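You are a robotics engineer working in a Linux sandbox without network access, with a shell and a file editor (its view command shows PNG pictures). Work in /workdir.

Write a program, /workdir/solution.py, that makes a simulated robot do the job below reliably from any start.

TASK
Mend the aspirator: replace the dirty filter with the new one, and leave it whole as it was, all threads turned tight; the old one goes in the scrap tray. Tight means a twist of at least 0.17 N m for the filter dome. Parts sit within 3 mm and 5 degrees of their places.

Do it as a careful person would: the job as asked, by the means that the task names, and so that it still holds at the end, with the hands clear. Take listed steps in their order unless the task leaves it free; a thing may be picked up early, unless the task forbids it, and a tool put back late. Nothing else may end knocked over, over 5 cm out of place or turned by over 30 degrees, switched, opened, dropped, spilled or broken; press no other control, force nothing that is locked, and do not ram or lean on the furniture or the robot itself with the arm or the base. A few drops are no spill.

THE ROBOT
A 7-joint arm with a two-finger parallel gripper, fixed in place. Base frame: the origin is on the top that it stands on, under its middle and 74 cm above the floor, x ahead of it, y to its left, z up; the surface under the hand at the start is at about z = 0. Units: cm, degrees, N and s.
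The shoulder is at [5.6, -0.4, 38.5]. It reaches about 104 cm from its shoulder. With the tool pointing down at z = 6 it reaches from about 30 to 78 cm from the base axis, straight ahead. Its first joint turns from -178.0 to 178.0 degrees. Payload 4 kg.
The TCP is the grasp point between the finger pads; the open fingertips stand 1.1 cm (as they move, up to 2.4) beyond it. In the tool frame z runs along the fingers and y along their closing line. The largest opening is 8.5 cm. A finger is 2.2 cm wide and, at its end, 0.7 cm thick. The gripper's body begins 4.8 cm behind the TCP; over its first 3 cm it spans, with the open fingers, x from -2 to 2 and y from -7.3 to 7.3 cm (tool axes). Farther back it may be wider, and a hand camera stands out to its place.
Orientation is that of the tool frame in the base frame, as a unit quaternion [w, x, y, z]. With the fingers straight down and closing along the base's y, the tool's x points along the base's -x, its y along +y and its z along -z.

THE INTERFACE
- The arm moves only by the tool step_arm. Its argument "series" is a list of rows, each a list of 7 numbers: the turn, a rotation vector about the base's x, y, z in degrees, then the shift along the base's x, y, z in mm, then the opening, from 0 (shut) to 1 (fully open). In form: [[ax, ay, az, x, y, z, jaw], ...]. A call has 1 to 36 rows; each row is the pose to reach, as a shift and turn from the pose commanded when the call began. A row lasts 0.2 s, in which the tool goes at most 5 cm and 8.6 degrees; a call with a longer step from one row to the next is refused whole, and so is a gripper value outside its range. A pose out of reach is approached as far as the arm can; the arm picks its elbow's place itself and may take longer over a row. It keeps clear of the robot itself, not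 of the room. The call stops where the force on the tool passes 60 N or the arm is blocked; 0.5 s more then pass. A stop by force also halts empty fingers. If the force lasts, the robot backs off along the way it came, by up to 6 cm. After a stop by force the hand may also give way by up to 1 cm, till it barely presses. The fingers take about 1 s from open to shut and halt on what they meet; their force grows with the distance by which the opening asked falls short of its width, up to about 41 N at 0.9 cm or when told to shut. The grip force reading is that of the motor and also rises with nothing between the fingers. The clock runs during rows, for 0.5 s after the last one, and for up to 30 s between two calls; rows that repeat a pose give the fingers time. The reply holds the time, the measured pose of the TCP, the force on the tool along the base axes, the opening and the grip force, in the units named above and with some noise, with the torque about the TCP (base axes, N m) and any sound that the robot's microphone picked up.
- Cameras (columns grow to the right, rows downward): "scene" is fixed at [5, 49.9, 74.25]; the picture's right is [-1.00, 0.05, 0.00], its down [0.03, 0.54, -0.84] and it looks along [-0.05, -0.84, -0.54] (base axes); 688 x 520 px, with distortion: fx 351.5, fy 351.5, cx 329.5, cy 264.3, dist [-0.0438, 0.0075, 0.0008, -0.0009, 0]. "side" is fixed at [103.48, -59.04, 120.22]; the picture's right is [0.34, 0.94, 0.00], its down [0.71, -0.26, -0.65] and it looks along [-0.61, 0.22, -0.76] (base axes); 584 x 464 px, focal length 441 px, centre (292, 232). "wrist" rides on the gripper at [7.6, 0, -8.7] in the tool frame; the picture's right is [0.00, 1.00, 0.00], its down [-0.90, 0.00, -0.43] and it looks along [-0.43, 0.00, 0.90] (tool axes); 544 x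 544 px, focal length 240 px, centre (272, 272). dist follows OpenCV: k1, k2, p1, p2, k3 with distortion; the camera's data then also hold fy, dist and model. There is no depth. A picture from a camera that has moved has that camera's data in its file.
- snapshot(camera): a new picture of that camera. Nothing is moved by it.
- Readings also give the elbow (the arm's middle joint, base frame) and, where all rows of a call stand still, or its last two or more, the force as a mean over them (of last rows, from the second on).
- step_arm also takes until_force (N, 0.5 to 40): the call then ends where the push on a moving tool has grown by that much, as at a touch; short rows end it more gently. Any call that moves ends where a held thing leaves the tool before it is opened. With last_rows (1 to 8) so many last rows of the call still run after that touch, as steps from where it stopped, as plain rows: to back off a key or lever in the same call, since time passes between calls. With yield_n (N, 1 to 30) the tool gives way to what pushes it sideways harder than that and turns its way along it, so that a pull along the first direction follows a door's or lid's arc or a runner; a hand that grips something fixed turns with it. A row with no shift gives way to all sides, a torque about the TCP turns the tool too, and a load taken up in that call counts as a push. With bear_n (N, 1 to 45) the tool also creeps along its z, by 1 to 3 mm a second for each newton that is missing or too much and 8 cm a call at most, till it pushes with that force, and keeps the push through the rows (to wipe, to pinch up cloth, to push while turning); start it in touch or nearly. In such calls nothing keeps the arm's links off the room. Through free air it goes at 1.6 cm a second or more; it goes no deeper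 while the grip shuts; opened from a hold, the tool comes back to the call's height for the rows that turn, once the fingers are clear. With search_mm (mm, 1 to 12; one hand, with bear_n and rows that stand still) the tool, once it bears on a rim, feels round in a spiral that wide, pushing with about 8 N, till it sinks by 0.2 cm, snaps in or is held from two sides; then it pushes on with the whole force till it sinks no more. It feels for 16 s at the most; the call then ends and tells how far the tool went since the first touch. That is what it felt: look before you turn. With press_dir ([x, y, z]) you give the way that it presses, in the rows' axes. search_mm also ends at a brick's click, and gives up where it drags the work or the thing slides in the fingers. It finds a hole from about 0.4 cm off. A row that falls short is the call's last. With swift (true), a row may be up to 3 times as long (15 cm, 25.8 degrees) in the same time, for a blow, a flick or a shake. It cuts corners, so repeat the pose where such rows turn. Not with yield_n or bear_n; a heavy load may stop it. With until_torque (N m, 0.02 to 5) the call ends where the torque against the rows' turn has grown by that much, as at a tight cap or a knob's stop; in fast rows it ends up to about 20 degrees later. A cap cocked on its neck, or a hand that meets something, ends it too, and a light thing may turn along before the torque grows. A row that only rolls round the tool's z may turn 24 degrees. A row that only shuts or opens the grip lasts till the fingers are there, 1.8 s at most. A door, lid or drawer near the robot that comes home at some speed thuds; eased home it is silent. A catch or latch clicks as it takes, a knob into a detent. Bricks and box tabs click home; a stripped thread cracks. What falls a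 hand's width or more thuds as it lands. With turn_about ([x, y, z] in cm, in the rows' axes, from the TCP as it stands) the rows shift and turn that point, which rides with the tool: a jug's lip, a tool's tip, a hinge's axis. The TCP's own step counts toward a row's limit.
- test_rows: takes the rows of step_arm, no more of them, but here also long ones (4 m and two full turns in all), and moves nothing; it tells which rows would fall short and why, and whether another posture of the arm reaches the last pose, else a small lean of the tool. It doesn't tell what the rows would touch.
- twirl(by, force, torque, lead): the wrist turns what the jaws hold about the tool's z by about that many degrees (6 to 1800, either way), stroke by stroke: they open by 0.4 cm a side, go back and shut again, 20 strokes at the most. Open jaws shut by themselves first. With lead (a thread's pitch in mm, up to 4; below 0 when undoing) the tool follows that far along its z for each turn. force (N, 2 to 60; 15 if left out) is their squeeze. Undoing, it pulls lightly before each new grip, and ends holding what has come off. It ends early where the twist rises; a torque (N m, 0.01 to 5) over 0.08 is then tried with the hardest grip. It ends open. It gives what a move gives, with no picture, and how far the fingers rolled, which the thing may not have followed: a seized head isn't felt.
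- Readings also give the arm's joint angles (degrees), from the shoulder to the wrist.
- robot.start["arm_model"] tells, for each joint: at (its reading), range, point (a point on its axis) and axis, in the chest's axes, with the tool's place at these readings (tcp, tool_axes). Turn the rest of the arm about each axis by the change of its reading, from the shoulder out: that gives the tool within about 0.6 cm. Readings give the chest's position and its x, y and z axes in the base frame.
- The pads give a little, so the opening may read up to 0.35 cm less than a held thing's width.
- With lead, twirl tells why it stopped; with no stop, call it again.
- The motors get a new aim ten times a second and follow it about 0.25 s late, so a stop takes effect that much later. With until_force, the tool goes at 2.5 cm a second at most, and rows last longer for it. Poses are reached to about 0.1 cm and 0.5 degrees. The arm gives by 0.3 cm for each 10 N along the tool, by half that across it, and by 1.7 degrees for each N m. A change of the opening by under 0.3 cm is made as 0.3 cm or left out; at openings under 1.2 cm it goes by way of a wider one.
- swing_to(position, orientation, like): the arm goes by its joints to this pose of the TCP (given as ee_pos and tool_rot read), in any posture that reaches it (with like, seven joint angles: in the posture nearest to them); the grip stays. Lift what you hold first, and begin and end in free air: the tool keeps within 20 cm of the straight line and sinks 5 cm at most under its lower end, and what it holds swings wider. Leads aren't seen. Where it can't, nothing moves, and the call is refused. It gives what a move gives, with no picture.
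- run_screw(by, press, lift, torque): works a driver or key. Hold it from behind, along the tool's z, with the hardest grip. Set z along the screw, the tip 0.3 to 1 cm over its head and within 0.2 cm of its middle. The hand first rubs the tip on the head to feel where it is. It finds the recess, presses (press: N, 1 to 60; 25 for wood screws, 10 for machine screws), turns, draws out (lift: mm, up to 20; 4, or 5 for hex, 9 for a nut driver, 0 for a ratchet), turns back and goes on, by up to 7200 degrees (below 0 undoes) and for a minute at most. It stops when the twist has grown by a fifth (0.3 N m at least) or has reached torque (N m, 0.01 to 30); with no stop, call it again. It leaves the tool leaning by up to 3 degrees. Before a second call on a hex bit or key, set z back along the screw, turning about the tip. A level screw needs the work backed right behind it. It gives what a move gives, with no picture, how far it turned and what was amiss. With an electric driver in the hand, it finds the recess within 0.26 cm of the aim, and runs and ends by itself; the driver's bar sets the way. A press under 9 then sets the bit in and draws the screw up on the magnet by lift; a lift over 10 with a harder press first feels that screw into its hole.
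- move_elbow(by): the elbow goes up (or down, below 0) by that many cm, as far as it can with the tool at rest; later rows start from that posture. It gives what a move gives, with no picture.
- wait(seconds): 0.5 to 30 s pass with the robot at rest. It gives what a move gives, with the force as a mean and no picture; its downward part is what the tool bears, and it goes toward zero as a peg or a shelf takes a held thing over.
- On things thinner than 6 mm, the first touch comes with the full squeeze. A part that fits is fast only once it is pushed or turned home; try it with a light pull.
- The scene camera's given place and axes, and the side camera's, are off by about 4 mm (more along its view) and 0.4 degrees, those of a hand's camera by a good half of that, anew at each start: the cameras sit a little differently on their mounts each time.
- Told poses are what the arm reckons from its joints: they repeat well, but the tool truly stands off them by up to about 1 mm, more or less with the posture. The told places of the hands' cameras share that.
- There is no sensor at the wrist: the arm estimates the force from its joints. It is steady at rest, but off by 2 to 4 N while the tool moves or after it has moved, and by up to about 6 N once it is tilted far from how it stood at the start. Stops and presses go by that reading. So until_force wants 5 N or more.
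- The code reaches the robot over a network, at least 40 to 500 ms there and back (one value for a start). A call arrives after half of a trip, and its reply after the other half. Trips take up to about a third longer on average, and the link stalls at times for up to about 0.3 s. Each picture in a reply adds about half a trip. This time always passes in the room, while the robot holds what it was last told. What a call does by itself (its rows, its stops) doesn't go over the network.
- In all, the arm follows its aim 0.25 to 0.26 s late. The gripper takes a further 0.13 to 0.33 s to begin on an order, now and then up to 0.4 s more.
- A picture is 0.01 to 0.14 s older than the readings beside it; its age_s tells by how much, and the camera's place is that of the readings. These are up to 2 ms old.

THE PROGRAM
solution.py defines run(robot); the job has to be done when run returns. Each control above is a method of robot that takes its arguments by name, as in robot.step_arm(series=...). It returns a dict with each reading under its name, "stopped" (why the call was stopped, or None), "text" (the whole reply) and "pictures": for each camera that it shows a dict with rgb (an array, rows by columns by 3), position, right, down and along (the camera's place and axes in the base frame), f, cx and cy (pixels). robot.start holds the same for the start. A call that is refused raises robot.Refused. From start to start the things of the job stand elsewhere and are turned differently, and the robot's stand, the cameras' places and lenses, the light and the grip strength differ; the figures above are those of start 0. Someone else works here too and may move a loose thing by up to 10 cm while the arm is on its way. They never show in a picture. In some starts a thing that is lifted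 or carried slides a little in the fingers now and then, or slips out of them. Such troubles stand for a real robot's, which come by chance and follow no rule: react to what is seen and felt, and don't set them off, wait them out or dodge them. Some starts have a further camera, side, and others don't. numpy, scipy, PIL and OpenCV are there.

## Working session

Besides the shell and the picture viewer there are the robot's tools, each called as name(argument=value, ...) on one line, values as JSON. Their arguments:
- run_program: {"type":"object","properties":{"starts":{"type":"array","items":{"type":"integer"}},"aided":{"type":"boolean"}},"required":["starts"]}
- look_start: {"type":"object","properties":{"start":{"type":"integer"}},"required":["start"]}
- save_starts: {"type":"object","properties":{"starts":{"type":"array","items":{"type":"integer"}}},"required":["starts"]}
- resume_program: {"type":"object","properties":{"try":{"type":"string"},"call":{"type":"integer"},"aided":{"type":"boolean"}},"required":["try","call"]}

Start 0 reads:
time: 0.0
ee_pos: [33.71, -42.81, 34.19]
tool_rot: [0.0, 0.0, 1.0, 0.0]
force: [0.0, 0.0, 0.0]
moment: [-0.03, -0.02, 0.0]
grip_width: 8.52
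grasp_force: 0.1
joint angles: [-47.6, 30.3, 16.1, 78.4, -8.5, 72.5, -115.9]
elbow: [20.0, -16.21, 74.69]
chest position: [0.01, -0.02, 38.47]
chest axes: [[1.0, 0.0004, 0.0], [-0.0004, 1.0, 0.0], [0.0, 0.0, 1.0]]
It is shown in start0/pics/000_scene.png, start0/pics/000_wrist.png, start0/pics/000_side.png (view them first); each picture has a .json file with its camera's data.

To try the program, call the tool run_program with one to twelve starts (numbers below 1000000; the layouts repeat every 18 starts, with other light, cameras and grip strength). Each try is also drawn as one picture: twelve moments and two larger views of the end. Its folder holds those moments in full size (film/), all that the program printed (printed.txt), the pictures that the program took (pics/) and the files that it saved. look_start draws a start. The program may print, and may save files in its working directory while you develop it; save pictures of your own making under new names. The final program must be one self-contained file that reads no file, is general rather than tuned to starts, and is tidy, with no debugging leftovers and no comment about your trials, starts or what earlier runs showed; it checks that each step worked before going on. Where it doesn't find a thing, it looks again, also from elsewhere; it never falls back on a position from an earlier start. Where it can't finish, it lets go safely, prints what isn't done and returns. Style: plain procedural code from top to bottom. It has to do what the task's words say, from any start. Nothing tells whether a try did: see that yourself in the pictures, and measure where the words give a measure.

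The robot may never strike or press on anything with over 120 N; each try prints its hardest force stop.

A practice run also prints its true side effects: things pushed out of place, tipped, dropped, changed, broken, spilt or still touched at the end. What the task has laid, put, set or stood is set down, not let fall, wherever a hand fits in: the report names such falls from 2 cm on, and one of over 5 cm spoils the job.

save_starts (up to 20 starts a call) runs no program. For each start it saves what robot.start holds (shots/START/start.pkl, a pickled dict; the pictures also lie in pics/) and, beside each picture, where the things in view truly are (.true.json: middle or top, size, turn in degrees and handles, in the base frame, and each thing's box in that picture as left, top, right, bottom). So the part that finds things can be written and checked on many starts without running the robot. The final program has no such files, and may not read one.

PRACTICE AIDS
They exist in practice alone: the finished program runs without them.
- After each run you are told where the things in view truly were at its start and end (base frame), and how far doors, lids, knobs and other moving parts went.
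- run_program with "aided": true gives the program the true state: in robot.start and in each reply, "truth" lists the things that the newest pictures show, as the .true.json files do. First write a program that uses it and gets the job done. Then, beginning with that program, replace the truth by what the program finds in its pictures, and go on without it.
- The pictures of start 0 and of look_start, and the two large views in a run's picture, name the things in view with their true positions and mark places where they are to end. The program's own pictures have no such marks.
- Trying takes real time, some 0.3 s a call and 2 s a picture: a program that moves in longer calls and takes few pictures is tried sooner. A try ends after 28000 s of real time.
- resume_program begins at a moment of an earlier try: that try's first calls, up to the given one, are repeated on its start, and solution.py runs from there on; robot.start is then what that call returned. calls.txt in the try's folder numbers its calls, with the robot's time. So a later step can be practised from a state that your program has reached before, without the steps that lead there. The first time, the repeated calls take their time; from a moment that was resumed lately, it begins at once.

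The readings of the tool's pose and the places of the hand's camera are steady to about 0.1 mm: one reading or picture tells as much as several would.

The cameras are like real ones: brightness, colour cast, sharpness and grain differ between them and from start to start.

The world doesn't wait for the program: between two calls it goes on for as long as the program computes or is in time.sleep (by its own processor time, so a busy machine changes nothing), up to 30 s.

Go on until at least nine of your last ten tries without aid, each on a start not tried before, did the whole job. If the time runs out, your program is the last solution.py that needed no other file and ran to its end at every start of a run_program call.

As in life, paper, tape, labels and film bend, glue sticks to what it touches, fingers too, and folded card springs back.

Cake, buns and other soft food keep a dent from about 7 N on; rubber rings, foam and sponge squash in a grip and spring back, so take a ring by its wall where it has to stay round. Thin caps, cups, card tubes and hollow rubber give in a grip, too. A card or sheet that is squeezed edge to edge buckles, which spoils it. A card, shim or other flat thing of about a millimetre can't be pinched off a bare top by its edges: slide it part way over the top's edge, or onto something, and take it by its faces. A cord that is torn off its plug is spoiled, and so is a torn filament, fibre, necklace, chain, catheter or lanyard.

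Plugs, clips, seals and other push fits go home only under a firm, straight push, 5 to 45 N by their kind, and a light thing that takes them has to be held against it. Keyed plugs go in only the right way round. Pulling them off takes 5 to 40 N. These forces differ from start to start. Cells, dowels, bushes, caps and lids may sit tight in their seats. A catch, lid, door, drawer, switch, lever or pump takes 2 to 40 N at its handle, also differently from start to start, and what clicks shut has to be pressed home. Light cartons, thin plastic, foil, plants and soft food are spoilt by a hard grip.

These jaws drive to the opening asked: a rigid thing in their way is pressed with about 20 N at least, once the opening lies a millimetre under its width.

```bash
cd /workdir; ls -laR . | head -50; cat start0/pics/*.json; nproc; python3 -c "import cv2, numpy, scipy; print(cv2.__version__, numpy.__version__, scipy.__version__)"
```

```text
.:
total 16
drwxr-xr-x  4 agent agent 4096 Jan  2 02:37 .
drwxr-xr-x 22 root  root  4096 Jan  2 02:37 ..
drwxr-xr-x  2 agent agent 4096 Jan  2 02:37 pics
drwxr-xr-x  3 agent agent 4096 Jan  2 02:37 start0

./pics:
total 8
drwxr-xr-x 2 agent agent 4096 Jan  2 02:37 .
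drwxr-xr-x 4 agent agent 4096 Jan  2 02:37 ..

./start0:
total 12
drwxr-xr-x 3 agent agent 4096 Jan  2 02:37 .
drwxr-xr-x 4 agent agent 4096 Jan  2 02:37 ..
drwxr-xr-x 2 agent agent 4096 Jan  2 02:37 pics

./start0/pics:
total 1440
drwxr-xr-x 2 agent agent   4096 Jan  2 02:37 .
drwxr-xr-x 3 agent agent   4096 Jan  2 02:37 ..
-rw-r--r-- 1 agent agent    268 Jan  1  1970 000_scene.json
-rw-r--r-- 1 agent agent 547587 Jan  1  1970 000_scene.png
-rw-r--r-- 1 agent agent    195 Jan  1  1970 000_side.json
-rw-r--r-- 1 agent agent 485627 Jan  1  1970 000_side.png
-rw-r--r-- 1 agent agent    193 Jan  1  1970 000_wrist.json
-rw-r--r-- 1 agent agent 415990 Jan  1  1970 000_wrist.png
{"position": [5.0, 49.9, 74.25], "right": [-0.9985, 0.054, 0.0], "down": [0.0293, 0.5418, -0.84], "along": [-0.0453, -0.8388, -0.5426], "f": 351.5, "cx": 329.5, "cy": 264.3, "fy": 351.5, "dist": [-0.0438, 0.0075, 0.0008, -0.0009, 0], "model": "radial", "age_s": 0.106}{"position": [103.48, -59.04, 120.22], "right": [0.3423, 0.9396, 0.0], "down": [0.7135, -0.26, -0.6507], "along": [-0.6114, 0.2228, -0.7594], "f": 441.4, "cx": 292.0, "cy": 232.0, "age_s": 0.107}{"position": [26.06, -42.87, 42.74], "right": [-0.0017, 1.0, -0.001], "down": [0.9019, 0.0019, 0.4319], "along": [0.4319, -0.0002, -0.9019], "f": 239.7, "cx": 272.0, "cy": 272.0, "age_s": 0.08}2
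4.12.0 2.3.5 1.16.1
```

View /workdir/start0/pics/000_scene.png

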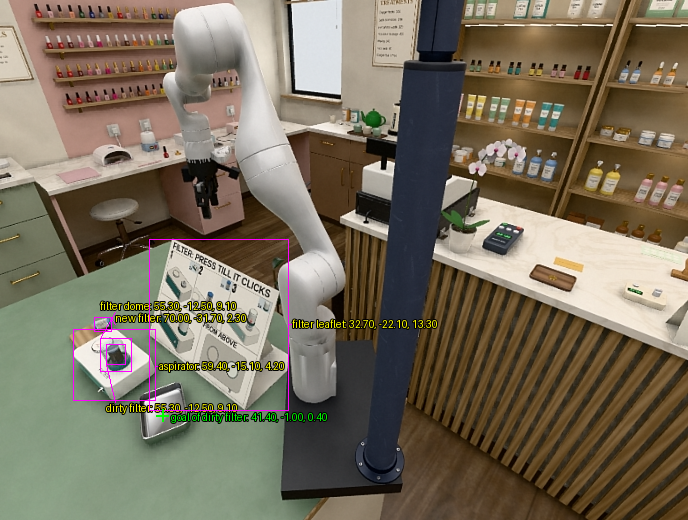

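View /workdir/start0/pics/000_wrist.png

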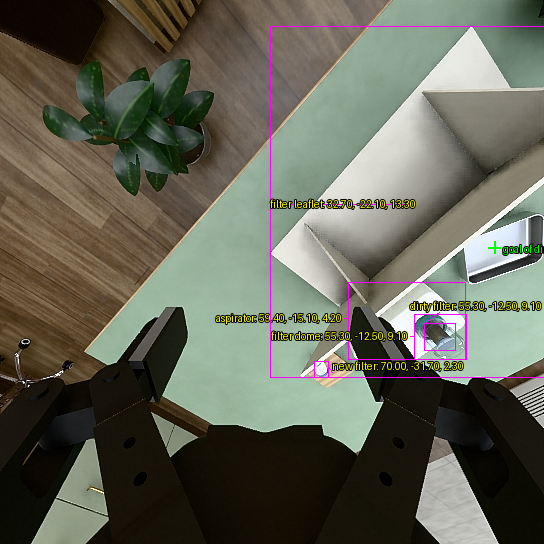

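View /workdir/start0/pics/000_side.png

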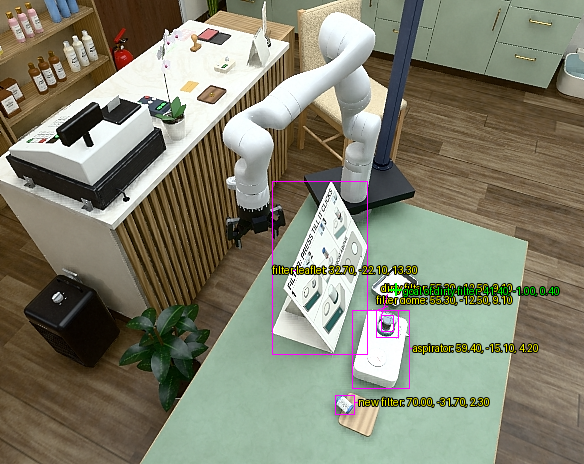

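save_starts(starts=[0,1,2,3,4,5,6,7,8,9,10,11,12,13,14,15,16,17])

```text
shots/0: start.pkl, pics/000_scene.true.json, pics/000_wrist.true.json, pics/000_side.true.json
shots/1: start.pkl, pics/000_scene.true.json, pics/000_wrist.true.json, pics/000_side.true.json
shots/2: start.pkl, pics/000_scene.true.json, pics/000_wrist.true.json, pics/000_side.true.json
shots/3: start.pkl, pics/000_scene.true.json, pics/000_wrist.true.json, pics/000_side.true.json
shots/4: start.pkl, pics/000_scene.true.json, pics/000_wrist.true.json, pics/000_side.true.json
shots/5: start.pkl, pics/000_scene.true.json, pics/000_wrist.true.json, pics/000_side.true.json
shots/6: start.pkl, pics/000_scene.true.json, pics/000_wrist.true.json, pics/000_side.true.json
shots/7: start.pkl, pics/000_scene.true.json, pics/000_wrist.true.json, pics/000_side.true.json
shots/8: start.pkl, pics/000_scene.true.json, pics/000_wrist.true.json, pics/000_side.true.json
shots/9: start.pkl, pics/000_scene.true.json, pics/000_wrist.true.json, pics/000_side.true.json
shots/10: start.pkl, pics/000_scene.true.json, pics/000_wrist.true.json, pics/000_side.true.json
shots/11: start.pkl, pics/000_scene.true.json, pics/000_wrist.true.json, pics/000_side.true.json
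shots/12: start.pkl, pics/000_scene.true.json, pics/000_wrist.true.json, pics/000_side.true.json
shots/13: start.pkl, pics/000_scene.true.json, pics/000_wrist.true.json, pics/000_side.true.json
shots/14: start.pkl, pics/000_scene.true.json, pics/000_wrist.true.json, pics/000_side.true.json
shots/15: start.pkl, pics/000_scene.true.json, pics/000_wrist.true.json, pics/000_side.true.json
shots/16: start.pkl, pics/000_scene.true.json, pics/000_wrist.true.json, pics/000_side.true.json
shots/17: start.pkl, pics/000_scene.true.json, pics/000_wrist.true.json, pics/000_side.true.json
```

```bash
cd /workdir; ls shots/0 shots/0/pics; cat shots/0/pics/*.true.json; python3 -c "
import pickle
d=pickle.load(open('shots/0/start.pkl','rb'))
for k,v in d.items():
    if k!='pictures': print(k,':',v)
for k,v in d['pictures'].items(): print(k,{a:(b if a!='rgb' else b.shape) for a,b in v.items()})
"
```

```text
shots/0:
pics
start.pkl

shots/0/pics:
000_scene.json
000_scene.png
000_scene.true.json
000_side.json
000_side.png
000_side.true.json
000_wrist.json
000_wrist.png
000_wrist.true.json
{"time_s": 0.0, "things": [{"name": "aspirator", "centre": [59.4, -15.1, 4.2], "size": [20.0, 13.2, 8.4], "yaw": 141.0, "tilt": 0, "foot_top_z": [0.0, 8.4], "box": [73, 329, 155, 400]}, {"name": "new filter", "centre": [70.0, -31.7, 2.3], "size": [2.8, 2.8, 4.2], "yaw": -154.0, "tilt": 90, "foot_top_z": [0.9, 3.7], "box": [94, 317, 111, 331]}, {"name": "filter dome", "centre": [55.3, -12.5, 9.1], "size": [5.3, 5.2, 6.6], "yaw": 141.0, "tilt": 0, "foot_top_z": [5.8, 12.4], "box": [100, 338, 131, 371]}, {"name": "dirty filter", "centre": [55.3, -12.5, 9.1], "size": [2.8, 2.8, 4.2], "yaw": 141.0, "tilt": 0, "foot_top_z": [7.0, 11.2], "box": [106, 344, 125, 364]}, {"name": "scrap tray", "top": [41.4, -1.0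, 0.4], "size": [12.4, 9.4], "yaw": 115.0}, {"name": "filter leaflet", "centre": [32.7, -22.1, 13.3], "size": [42.0, 19.3, 26.5], "yaw": 140.0, "tilt": 0, "foot_top_z": [0.0, 26.5], "box": [149, 239, 288, 410]}]}{"time_s": 0.0, "things": [{"name": "aspirator", "centre": [59.4, -15.1, 4.2], "size": [20.0, 13.2, 8.4], "yaw": 141.0, "tilt": 0, "foot_top_z": [0.0, 8.4], "box": [352, 310, 409, 388]}, {"name": "new filter", "centre": [70.0, -31.7, 2.3], "size": [2.8, 2.8, 4.2], "yaw": -154.0, "tilt": 90, "foot_top_z": [0.9, 3.7], "box": [335, 395, 354, 414]}, {"name": "filter dome", "centre": [55.3, -12.5, 9.1], "size": [5.3, 5.2, 6.6], "yaw": 141.0, "tilt": 0, "foot_top_z": [5.8, 12.4], "box": [376, 310, 398, 337]}, {"name": "dirty filter", "centre": [55.3, -12.5, 9.1], "size": [2.8, 2.8, 4.2], "yaw": 141.0, "tilt": 0, "foot_top_z": [7.0, 11.2], "box": [381, 315, 393, 331]}, {"name": "scrap tray", "top": [41.4, -1.0, 0.4], "size": [12.4, 9.4], "yaw": 115.0}, {"name": "filter leaflet", "centre": [32.7, -22.1, 13.3], "size": [42.0, 19.3, 26.5], "yaw": 140.0, "tilt": 0, "foot_top_z": [0.0, 26.5], "box": [272, 181, 367, 354]}]}{"time_s": 0.0, "things": [{"name": "aspirator", "centre": [59.4, -15.1, 4.2], "size": [20.0, 13.2, 8.4], "yaw": 141.0, "tilt": 0, "foot_top_z": [0.0, 8.4], "box": [348, 282, 465, 359]}, {"name": "new filter", "centre": [70.0, -31.7, 2.3], "size": [2.8, 2.8, 4.2], "yaw": -154.0, "tilt": 90, "foot_top_z": [0.9, 3.7], "box": [314, 361, 328, 377]}, {"name": "filter dome", "centre": [55.3, -12.5, 9.1], "size": [5.3, 5.2, 6.6], "yaw": 141.0, "tilt": 0, "foot_top_z": [5.8, 12.4], "box": [414, 314, 466, 359]}, {"name": "dirty filter", "centre": [55.3, -12.5, 9.1], "size": [2.8, 2.8, 4.2], "yaw": 141.0, "tilt": 0, "foot_top_z": [7.0, 11.2], "box": [424, 323, 455, 350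]}, {"name": "scrap tray", "top": [41.4, -1.0, 0.4], "size": [12.4, 9.4], "yaw": 115.0}, {"name": "filter leaflet", "centre": [32.7, -22.1, 13.3], "size": [42.0, 19.3, 26.5], "yaw": 140.0, "tilt": 0, "foot_top_z": [0.0, 26.5], "box": [270, 26, 544, 377]}]}stopped : None
text : time: 0.0
ee_pos: [33.71, -42.81, 34.19]
tool_rot: [0.0, 0.0, 1.0, 0.0]
force: [0.0, 0.0, 0.0]
moment: [-0.03, -0.02, 0.0]
grip_width: 8.52
grasp_force: 0.1
joint angles: [-47.6, 30.3, 16.1, 78.4, -8.5, 72.5, -115.9]
elbow: [20.0, -16.21, 74.69]
chest position: [0.01, -0.02, 38.47]
chest axes: [[1.0, 0.0004, 0.0], [-0.0004, 1.0, 0.0], [0.0, 0.0, 1.0]]
time : 0.0
ee_pos : [33.71, -42.81, 34.19]
tool_rot : [0.0, 0.0, 1.0, 0.0]
force : [0.0, 0.0, 0.0]
moment : [-0.03, -0.02, 0.0]
grip_width : 8.52
grasp_force : 0.1
joint angles : [-47.6, 30.3, 16.1, 78.4, -8.5, 72.5, -115.9]
elbow : [20.0, -16.21, 74.69]
chest position : [0.01, -0.02, 38.47]
chest axes : [[1.0, 0.0004, 0.0], [-0.0004, 1.0, 0.0], [0.0, 0.0, 1.0]]
arm_model : {'at': [-47.58, 30.34, 16.1, 78.39, -8.47, 72.45, -115.87], 'range': [[-175.0, 175.0], [-126.0, 126.0], [-175.0, 175.0], [2.0, 145.0], [-175.0, 175.0], [-117.0, 117.0], [-175.0, 175.0]], 'point': [[6.0, 0.0, -12.83], [5.6, -0.36, 0.0], [12.3, -8.64, 18.16], [20.02, -16.18, 36.23], [29.25, -33.76, 29.85], [33.67, -42.84, 26.66], [33.69, -42.83, 9.91]], 'axis': [[0.0, 0.0, 1.0], [0.7382, 0.6745, 0.0], [-0.3407, 0.3729, -0.8631], [0.8707, 0.4714, -0.1401], [-0.4159, 0.8579, 0.3017], [0.8999, 0.4361, 0.0003], [-0.0002, -0.0003, 1.0]], 'slides': [False, False, False, False, False, False, False], 'tcp': [33.69, -42.82, -4.29], 'tool_axes': [[-1.0, 0.0002, -0.0002], [0.0002, 1.0, 0.0003], [0.0002, 0.0003, -1.0]]}
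scene {'position': array([ 5.  , 49.9 , 74.25]), 'right': array([-0.9985,  0.054 ,  0.    ]), 'down': array([ 0.0293,  0.5418, -0.84  ]), 'along': array([-0.0453, -0.8388, -0.5426]), 'f': 351.5, 'cx': 329.5, 'cy': 264.3, 'fy': 351.5, 'dist': array([-0.0438,  0.0075,  0.0008, -0.0009,  0.    ]), 'model': 'radial', 'age_s': 0.106, 'rgb': (520, 688, 3)}
wrist {'position': array([ 26.06, -42.87,  42.74]), 'right': array([-0.0017,  1.    , -0.001 ]), 'down': array([0.9019, 0.0019, 0.4319]), 'along': array([ 4.319e-01, -2.000e-04, -9.019e-01]), 'f': 239.7, 'cx': 272.0, 'cy': 272.0, 'age_s': 0.08, 'rgb': (544, 544, 3)}
side {'position': array([103.48, -59.04, 120.22]), 'right': array([0.3423, 0.9396, 0.    ]), 'down': array([ 0.7135, -0.26  , -0.6507]), 'along': array([-0.6114,  0.2228, -0.7594]), 'f': 441.4, 'cx': 292.0, 'cy': 232.0, 'age_s': 0.107, 'rgb': (464, 584, 3)}
```

```bash
cd /workdir; cat > summ.py <<'E'
import pickle, json, glob, numpy as np
for s in range(18):
    d=pickle.load(open(f'shots/{s}/start.pkl','rb'))
    th={}
    for f in glob.glob(f'shots/{s}/pics/*.true.json'):
        for t in json.load(open(f))['things']: th[t['name']]=t
    print('---',s,d['ee_pos'],d['tool_rot'],d['joint angles'],'scene',d['pictures']['scene']['position'], 'side',d['pictures']['side']['position'], 'chest', d['chest position'])
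    for n,t in th.items():
        print('   ',n,t.get('centre',t.get('top')),t['size'],t['yaw'],t.get('tilt'),t.get('foot_top_z'))
E
python3 summ.py
python3 -c "
from PIL import Image
for cam,(w,h) in dict(scene=(688,520),side=(584,464),wrist=(544,544)).items():
  for k in range(3):
    im=Image.new('RGB',(w*3,h*2))
    for i in range(6):
        im.paste(Image.open(f'shots/{k*6+i}/pics/000_{cam}.png').resize((w,h)),((i%3)*w,(i//3)*h))
    im.save(f'm_{cam}{k}.png')
"
```

```text
--- 0 [33.71, -42.81, 34.19] [0.0, 0.0, 1.0, 0.0] [-47.6, 30.3, 16.1, 78.4, -8.5, 72.5, -115.9] scene [ 5.   49.9  74.25] side [103.48 -59.04 120.22] chest [0.01, -0.02, 38.47]
    aspirator [59.4, -15.1, 4.2] [20.0, 13.2, 8.4] 141.0 0 [0.0, 8.4]
    new filter [70.0, -31.7, 2.3] [2.8, 2.8, 4.2] -154.0 90 [0.9, 3.7]
    filter dome [55.3, -12.5, 9.1] [5.3, 5.2, 6.6] 141.0 0 [5.8, 12.4]
    dirty filter [55.3, -12.5, 9.1] [2.8, 2.8, 4.2] 141.0 0 [7.0, 11.2]
    scrap tray [41.4, -1.0, 0.4] [12.4, 9.4] 115.0 None None
    filter leaflet [32.7, -22.1, 13.3] [42.0, 19.3, 26.5] 140.0 0 [0.0, 26.5]
--- 1 [50.21, 26.64, 27.09] [0.001, -0.001, 1.0, 0.0] [17.4, 37.0, -23.0, 83.2, 15.3, 62.8, 136.9] scene [  5.07 -49.96  74.23] side [101.37 -90.01 159.89] chest [-0.02, 0.01, 38.48]
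    aspirator [60.7, -11.2, 4.2] [20.0, 13.2, 8.4] 143.0 0 [0.0, 8.4]
    new filter [70.5, -24.6, 2.3] [2.8, 2.8, 4.2] -147.0 90 [0.9, 3.7]
    filter dome [56.5, -8.8, 9.1] [5.3, 5.2, 6.6] 143.0 0 [5.8, 12.4]
    dirty filter [56.5, -8.8, 9.1] [2.8, 2.8, 4.2] 143.0 0 [7.0, 11.2]
    scrap tray [41.9, 0.1, 1.4] [13.0, 10.0, 2.8] 133.0 0 [0.0, 2.8]
--- 2 [2.18, 50.36, 33.01] [-0.001, 0.002, 1.0, 0.001] [89.7, 30.3, -7.3, 80.2, 3.8, 69.6, 82.5] scene [39.95 49.98 74.2 ] side [ -2.04 -25.16 132.71] chest [-0.01, 0.01, 38.47]
    aspirator [36.4, 48.7, 4.2] [20.0, 13.2, 8.4] 92.0 0 [0.0, 8.4]
    new filter [30.9, 23.2, 1.9] [2.8, 2.8, 4.2] -154.0 104 [-0.1, 3.8]
    filter dome [35.6, 53.4, 9.1] [5.3, 5.2, 6.6] 92.0 0 [5.8, 12.4]
    dirty filter [35.6, 53.4, 9.1] [2.8, 2.8, 4.2] 92.0 0 [7.0, 11.2]
    scrap tray [32.9, 73.2, 0.4] [12.4, 9.4] 82.0 None None
    filter leaflet [10.5, 49.8, 13.3] [42.0, 19.3, 26.5] 87.0 0 [0.0, 26.5]
--- 3 [47.3, -30.08, 33.32] [0.001, 0.0, 1.0, 0.0] [-22.8, 31.3, 22.4, 79.5, -12.0, 71.5, -133.9] scene [  5.05 -49.92  74.24] side [113.26 -84.37 107.1 ] chest [-0.01, 0.0, 38.47]
    aspirator [58.3, -14.1, 4.2] [20.0, 13.2, 8.4] 146.0 0 [0.0, 8.4]
    new filter [70.3, -30.0, 2.3] [2.8, 2.8, 4.2] 80.0 90 [0.9, 3.7]
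    filter dome [54.0, -11.9, 9.1] [5.3, 5.2, 6.6] 146.0 0 [5.8, 12.4]
    dirty filter [54.0, -11.9, 9.1] [2.8, 2.8, 4.2] 146.0 0 [7.0, 11.2]
    scrap tray [39.8, -3.3, 1.4] [13.0, 10.0, 2.8] 142.0 0 [0.0, 2.8]
    filter leaflet [31.9, -27.2, 13.3] [42.0, 19.3, 26.5] 123.0 0 [0.0, 26.5]
    filter board [69.1, -34.0, 0.5] [9.0, 9.0, 0.9] 144.0 0 [0.0, 0.9]
--- 4 [54.37, 1.91, 32.32] [0.002, 0.0, 1.0, 0.001] [-29.1, 38.3, -54.8, 84.6, 31.9, 73.5, 151.2] scene [ 22.07 -49.92  58.25] side [187.34 -23.66 138.69] chest [0.01, 0.02, 38.48]
    aspirator [61.5, -12.3, 4.2] [20.0, 13.2, 8.4] 152.0 0 [0.0, 8.4]
    new filter [74.4, -27.7, 2.3] [2.8, 2.8, 4.2] 42.0 90 [0.9, 3.7]
    filter dome [57.0, -10.6, 9.1] [5.3, 5.2, 6.6] 152.0 0 [5.8, 12.4]
    dirty filter [57.0, -10.6, 9.1] [2.8, 2.8, 4.2] 152.0 0 [7.0, 11.2]
    scrap tray [43.8, -0.5, 1.4] [13.0, 10.0, 2.8] 126.0 0 [0.0, 2.8]
    filter leaflet [40.4, -26.9, 13.3] [42.0, 19.3, 26.5] 145.0 0 [0.0, 26.5]
--- 5 [46.94, -27.4, 37.07] [0.001, 0.0, 1.0, 0.0] [-16.6, 27.8, 28.1, 79.1, -13.1, 76.3, -135.0] scene [ 5.07 49.93 58.24] side [104.85 -70.42 117.1 ] chest [-0.0, -0.0, 38.49]
    aspirator [54.1, -19.5, 4.2] [20.0, 13.2, 8.4] 121.0 0 [0.0, 8.4]
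    new filter [66.4, -38.7, 2.3] [2.8, 2.8, 4.2] -121.0 90 [0.9, 3.7]
    filter dome [51.1, -15.7, 9.1] [5.3, 5.2, 6.6] 121.0 0 [5.8, 12.4]
    dirty filter [51.1, -15.7, 9.1] [2.8, 2.8, 4.2] 121.0 0 [7.0, 11.2]
    scrap tray [35.4, -5.8, 1.4] [13.0, 10.0, 2.8] 145.0 0 [0.0, 2.8]
    filter leaflet [39.4, -36.6, 13.3] [42.0, 19.3, 26.5] 133.0 0 [0.0, 26.5]
    filter board [67.0, -36.2, 0.5] [9.0, 9.0, 0.9] 138.0 0 [0.0, 0.9]
--- 6 [-23.18, -35.79, 32.4] [0.0, 0.0, 1.0, 0.0] [-126.5, 24.8, 4.3, 90.3, -2.0, 65.0, -48.8] scene [  4.99 -50.    74.19] side [  58.31 -107.99  128.86] chest [-0.0, 0.0, 38.49]
    aspirator [6.4, -60.3, 4.2] [20.0, 13.2, 8.4] -42.0 0 [0.0, 8.4]
    new filter [1.1, -36.6, 2.3] [2.8, 2.8, 4.2] 21.0 90 [0.9, 3.7]
    filter dome [10.4, -63.1, 9.1] [5.3, 5.2, 6.6] -42.0 0 [5.8, 12.4]
    dirty filter [10.4, -63.1, 9.1] [2.8, 2.8, 4.2] -42.0 0 [7.0, 11.2]
    scrap tray [30.1, -71.0, 0.4] [12.4, 9.4] -79.0 None None
    filter board [-0.4, -39.2, 0.5] [9.0, 9.0, 0.9] -39.0 0 [0.0, 0.9]
--- 7 [33.2, -28.33, 27.77] [0.0, 0.0, 1.0, 0.001] [-43.6, 20.0, 3.7, 107.8, -1.6, 52.3, -132.0] scene [  5.05 -50.03  74.21] side [-24.51 -19.86 123.13] chest [-0.02, -0.01, 38.47]
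    aspirator [13.3, -57.0, 4.2] [20.0, 13.2, 8.4] -39.0 0 [0.0, 8.4]
    new filter [9.1, -44.0, 1.4] [2.8, 2.8, 4.2] -28.0 90 [-0.6, 3.4]
    filter dome [17.4, -59.6, 9.1] [5.3, 5.2, 6.6] -39.0 0 [5.8, 12.4]
    dirty filter [17.4, -59.6, 9.1] [2.8, 2.8, 4.2] -39.0 0 [7.0, 11.2]
    scrap tray [30.5, -71.8, 0.4] [12.4, 9.4] -62.0 None None
    filter leaflet [37.4, -50.4, 13.3] [42.0, 19.3, 26.5] -40.0 0 [0.0, 26.5]
--- 8 [52.6, -13.88, 35.07] [0.001, 0.0, 1.0, 0.0] [12.0, 31.3, 47.3, 83.5, -23.3, 75.3, -143.0] scene [ 5.07 49.97 74.22] side [245.06 -16.7  148.53] chest [0.01, -0.01, 38.47]
    aspirator [61.5, -8.8, 4.2] [20.0, 13.2, 8.4] 136.0 0 [0.0, 8.4]
    new filter [76.8, -36.1, 1.4] [2.8, 2.8, 4.2] 149.0 90 [-0.3, 3.0]
    filter dome [57.6, -5.9, 9.1] [5.3, 5.2, 6.6] 136.0 0 [5.8, 12.4]
    dirty filter [57.6, -5.9, 9.1] [2.8, 2.8, 4.2] 136.0 0 [7.0, 11.2]
    scrap tray [41.8, 2.3, 1.4] [13.0, 10.0, 2.8] 129.0 0 [0.0, 2.8]
    filter leaflet [30.2, -21.8, 13.3] [42.0, 19.3, 26.5] 149.0 0 [0.0, 26.5]
    filter board [68.7, -25.4, 0.5] [9.0, 9.0, 0.9] 126.0 0 [0.0, 0.9]
--- 9 [50.43, -20.15, 31.24] [-0.001, 0.0, 1.0, 0.0] [-0.8, 31.9, 38.2, 87.0, -20.5, 68.4, -137.7] scene [ 22.05 -64.92  58.23] side [-24.66 182.32 149.1 ] chest [0.0, -0.0, 38.49]
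    aspirator [50.6, -6.7, 4.2] [20.0, 13.2, 8.4] 145.0 0 [0.0, 8.4]
    new filter [64.0, -23.0, 2.3] [2.8, 2.8, 4.2] 116.0 90 [0.9, 3.7]
    filter dome [46.3, -4.4, 9.1] [5.3, 5.2, 6.6] 145.0 0 [5.8, 12.4]
    dirty filter [46.3, -4.4, 9.1] [2.8, 2.8, 4.2] 145.0 0 [7.0, 11.2]
    scrap tray [34.1, 4.5, 1.4] [13.0, 10.0, 2.8] 135.0 0 [0.0, 2.8]
    filter leaflet [27.1, -23.8, 13.3] [42.0, 19.3, 26.5] 137.0 0 [0.0, 26.5]
    filter board [61.7, -23.0, 0.5] [9.0, 9.0, 0.9] 124.0 0 [0.0, 0.9]
--- 10 [35.76, 40.87, 26.42] [0.0, 0.001, 1.0, -0.001] [48.0, 34.6, -9.5, 86.3, 6.2, 59.7, 121.0] scene [22.03 64.96 58.2 ] side [ 42.84 144.12 149.96] chest [0.0, 0.01, 38.48]
    aspirator [32.9, 48.6, 4.2] [20.0, 13.2, 8.4] 93.0 0 [0.0, 8.4]
    new filter [30.5, 25.3, 2.3] [2.8, 2.8, 4.2] 44.0 90 [0.9, 3.7]
    filter dome [32.0, 53.4, 9.1] [5.3, 5.2, 6.6] 93.0 0 [5.8, 12.4]
    dirty filter [32.0, 53.4, 9.1] [2.8, 2.8, 4.2] 93.0 0 [7.0, 11.2]
    scrap tray [28.3, 70.9, 1.4] [13.0, 10.0, 2.8] 66.0 0 [0.0, 2.8]
    filter board [28.9, 30.1, 0.5] [9.0, 9.0, 0.9] 66.0 0 [0.0, 0.9]
    filter leaflet [7.2, 57.8, 13.3] [42.0, 19.3, 26.5] 89.0 0 [0.0, 26.5]
--- 11 [53.06, 12.39, 26.42] [0.0, 0.0, 1.0, 0.0] [-10.5, 38.6, -41.8, 89.7, 28.0, 62.5, 141.8] scene [  5.05 -49.9   58.27] side [ -28.21 -167.23  149.84] chest [0.01, -0.01, 38.46]
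    aspirator [56.6, 9.7, 4.2] [20.0, 13.2, 8.4] 35.0 0 [0.0, 8.4]
    new filter [38.5, -3.2, 2.3] [2.8, 2.8, 4.2] 155.0 90 [0.9, 3.7]
    filter dome [60.2, 13.0, 9.1] [5.3, 5.2, 6.6] 35.0 0 [5.8, 12.4]
    dirty filter [60.2, 13.0, 9.1] [2.8, 2.8, 4.2] 35.0 0 [7.0, 11.2]
    scrap tray [73.9, 29.3, 1.4] [13.0, 10.0, 2.8] 70.0 0 [0.0, 2.8]
    filter leaflet [44.0, 32.9, 13.3] [42.0, 19.3, 26.5] 35.0 0 [0.0, 26.5]
    filter board [42.8, -1.8, 0.5] [9.0, 9.0, 0.9] 44.0 0 [0.0, 0.9]
--- 12 [21.11, 50.14, 28.26] [0.0, 0.001, 1.0, 0.001] [73.8, 34.8, 1.1, 81.1, -0.7, 63.9, 107.4] scene [39.94 64.97 74.21] side [ 32.27 114.37 130.26] chest [0.0, -0.0, 38.47]
    aspirator [31.3, 49.0, 4.2] [20.0, 13.2, 8.4] 82.0 0 [0.0, 8.4]
    new filter [33.5, 32.8, 2.3] [2.8, 2.8, 4.2] -98.0 90 [0.9, 3.7]
    filter dome [31.4, 53.9, 9.1] [5.3, 5.2, 6.6] 82.0 0 [5.8, 12.4]
    dirty filter [31.4, 53.9, 9.1] [2.8, 2.8, 4.2] 82.0 0 [7.0, 11.2]
    scrap tray [30.7, 68.9, 1.4] [13.0, 10.0, 2.8] 88.0 0 [0.0, 2.8]
    filter leaflet [6.7, 56.8, 13.3] [42.0, 19.3, 26.5] 84.0 0 [0.0, 26.5]
    filter board [30.2, 31.1, 0.5] [9.0, 9.0, 0.9] 101.0 0 [0.0, 0.9]
--- 13 [49.19, 23.15, 30.28] [0.001, 0.0, 1.0, 0.001] [8.5, 33.4, -31.8, 85.7, 18.5, 66.1, 136.3] scene [ 22.06 -49.95  74.22] side [107.31 -84.76 115.67] chest [0.0, 0.0, 38.49]
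    aspirator [60.1, -9.8, 4.2] [20.0, 13.2, 8.4] 134.0 0 [0.0, 8.4]
    new filter [74.9, -29.2, 2.3] [2.8, 2.8, 4.2] 14.0 90 [0.9, 3.7]
    filter dome [56.4, -6.8, 9.1] [5.3, 5.2, 6.6] 134.0 0 [5.8, 12.4]
    dirty filter [56.4, -6.8, 9.1] [2.8, 2.8, 4.2] 134.0 0 [7.0, 11.2]
    scrap tray [43.1, -0.7, 1.4] [13.0, 10.0, 2.8] 135.0 0 [0.0, 2.8]
--- 14 [0.43, 45.99, 30.75] [0.0, 0.0, 1.0, 0.0] [92.2, 26.4, -6.7, 91.4, 3.4, 62.4, 80.2] scene [39.96 50.03 74.2 ] side [148.54 196.07 158.48] chest [0.0, -0.02, 38.5]
    aspirator [35.7, 48.6, 4.2] [20.0, 13.2, 8.4] 97.0 0 [0.0, 8.4]
    new filter [33.5, 30.5, 2.3] [2.8, 2.8, 4.2] -135.0 90 [0.9, 3.7]
    filter dome [34.6, 53.3, 9.1] [5.3, 5.2, 6.6] 97.0 0 [5.8, 12.4]
    dirty filter [34.6, 53.3, 9.1] [2.8, 2.8, 4.2] 97.0 0 [7.0, 11.2]
    scrap tray [32.4, 70.1, 0.4] [12.4, 9.4] 64.0 None None
    filter leaflet [8.7, 60.7, 13.3] [42.0, 19.3, 26.5] 77.0 0 [0.0, 26.5]
--- 15 [16.18, 38.94, 31.3] [0.0, -0.001, 1.0, 0.001] [70.5, 18.6, -6.1, 102.5, 2.2, 59.0, 102.7] scene [39.99 64.96 74.2 ] side [165.39  99.   134.55] chest [-0.02, -0.0, 38.48]
    aspirator [23.8, 44.9, 4.2] [20.0, 13.2, 8.4] 67.0 0 [0.0, 8.4]
    new filter [-2.6, 46.3, 1.4] [2.8, 2.8, 4.2] 108.0 90 [-0.6, 3.3]
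    filter dome [25.2, 49.5, 9.1] [5.3, 5.2, 6.6] 67.0 0 [5.8, 12.4]
    dirty filter [25.2, 49.5, 9.1] [2.8, 2.8, 4.2] 67.0 0 [7.0, 11.2]
    scrap tray [34.3, 66.2, 1.4] [13.0, 10.0, 2.8] 37.0 0 [0.0, 2.8]
    filter board [3.5, 31.5, 0.5] [9.0, 9.0, 0.9] 32.0 0 [0.0, 0.9]
    filter leaflet [12.9, 72.1, 13.3] [42.0, 19.3, 26.5] 49.0 0 [0.0, 26.5]
--- 16 [45.55, 24.24, 35.98] [0.0, -0.001, 1.0, 0.001] [12.6, 26.1, -28.6, 84.9, 12.7, 72.2, 137.5] scene [  5.09 -64.97  74.24] side [ 116.8  -106.57  146.76] chest [-0.01, 0.0, 38.48]
    aspirator [55.5, -16.3, 4.2] [20.0, 13.2, 8.4] 127.0 0 [0.0, 8.4]
    new filter [66.8, -35.6, 2.3] [2.8, 2.8, 4.2] -81.0 90 [0.9, 3.7]
    filter dome [52.1, -12.9, 9.1] [5.3, 5.2, 6.6] 127.0 0 [5.8, 12.4]
    dirty filter [52.1, -12.9, 9.1] [2.8, 2.8, 4.2] 127.0 0 [7.0, 11.2]
    scrap tray [35.5, -2.6, 0.4] [12.4, 9.4] 122.0 None None
--- 17 [9.94, 53.43, 27.05] [0.0, 0.0, 1.0, 0.0] [87.9, 37.1, 4.0, 79.4, -2.7, 63.6, 96.4] scene [39.93 50.02 74.21] side [ 30.09 -19.67 120.56] chest [0.02, 0.02, 38.48]
    aspirator [32.3, 46.3, 4.2] [20.0, 13.2, 8.4] 76.0 0 [0.0, 8.4]
    new filter [31.3, 28.2, 2.3] [2.8, 2.8, 4.2] -154.0 90 [0.9, 3.7]
    filter dome [32.9, 51.1, 9.1] [5.3, 5.2, 6.6] 76.0 0 [5.8, 12.4]
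    dirty filter [32.9, 51.1, 9.1] [2.8, 2.8, 4.2] 76.0 0 [7.0, 11.2]
    scrap tray [31.0, 68.1, 1.4] [13.0, 10.0, 2.8] 60.0 0 [0.0, 2.8]
    filter leaflet [8.1, 48.6, 13.3] [42.0, 19.3, 26.5] 80.0 0 [0.0, 26.5]
    filter board [28.3, 27.8, 0.5] [9.0, 9.0, 0.9] 103.0 0 [0.0, 0.9]
```

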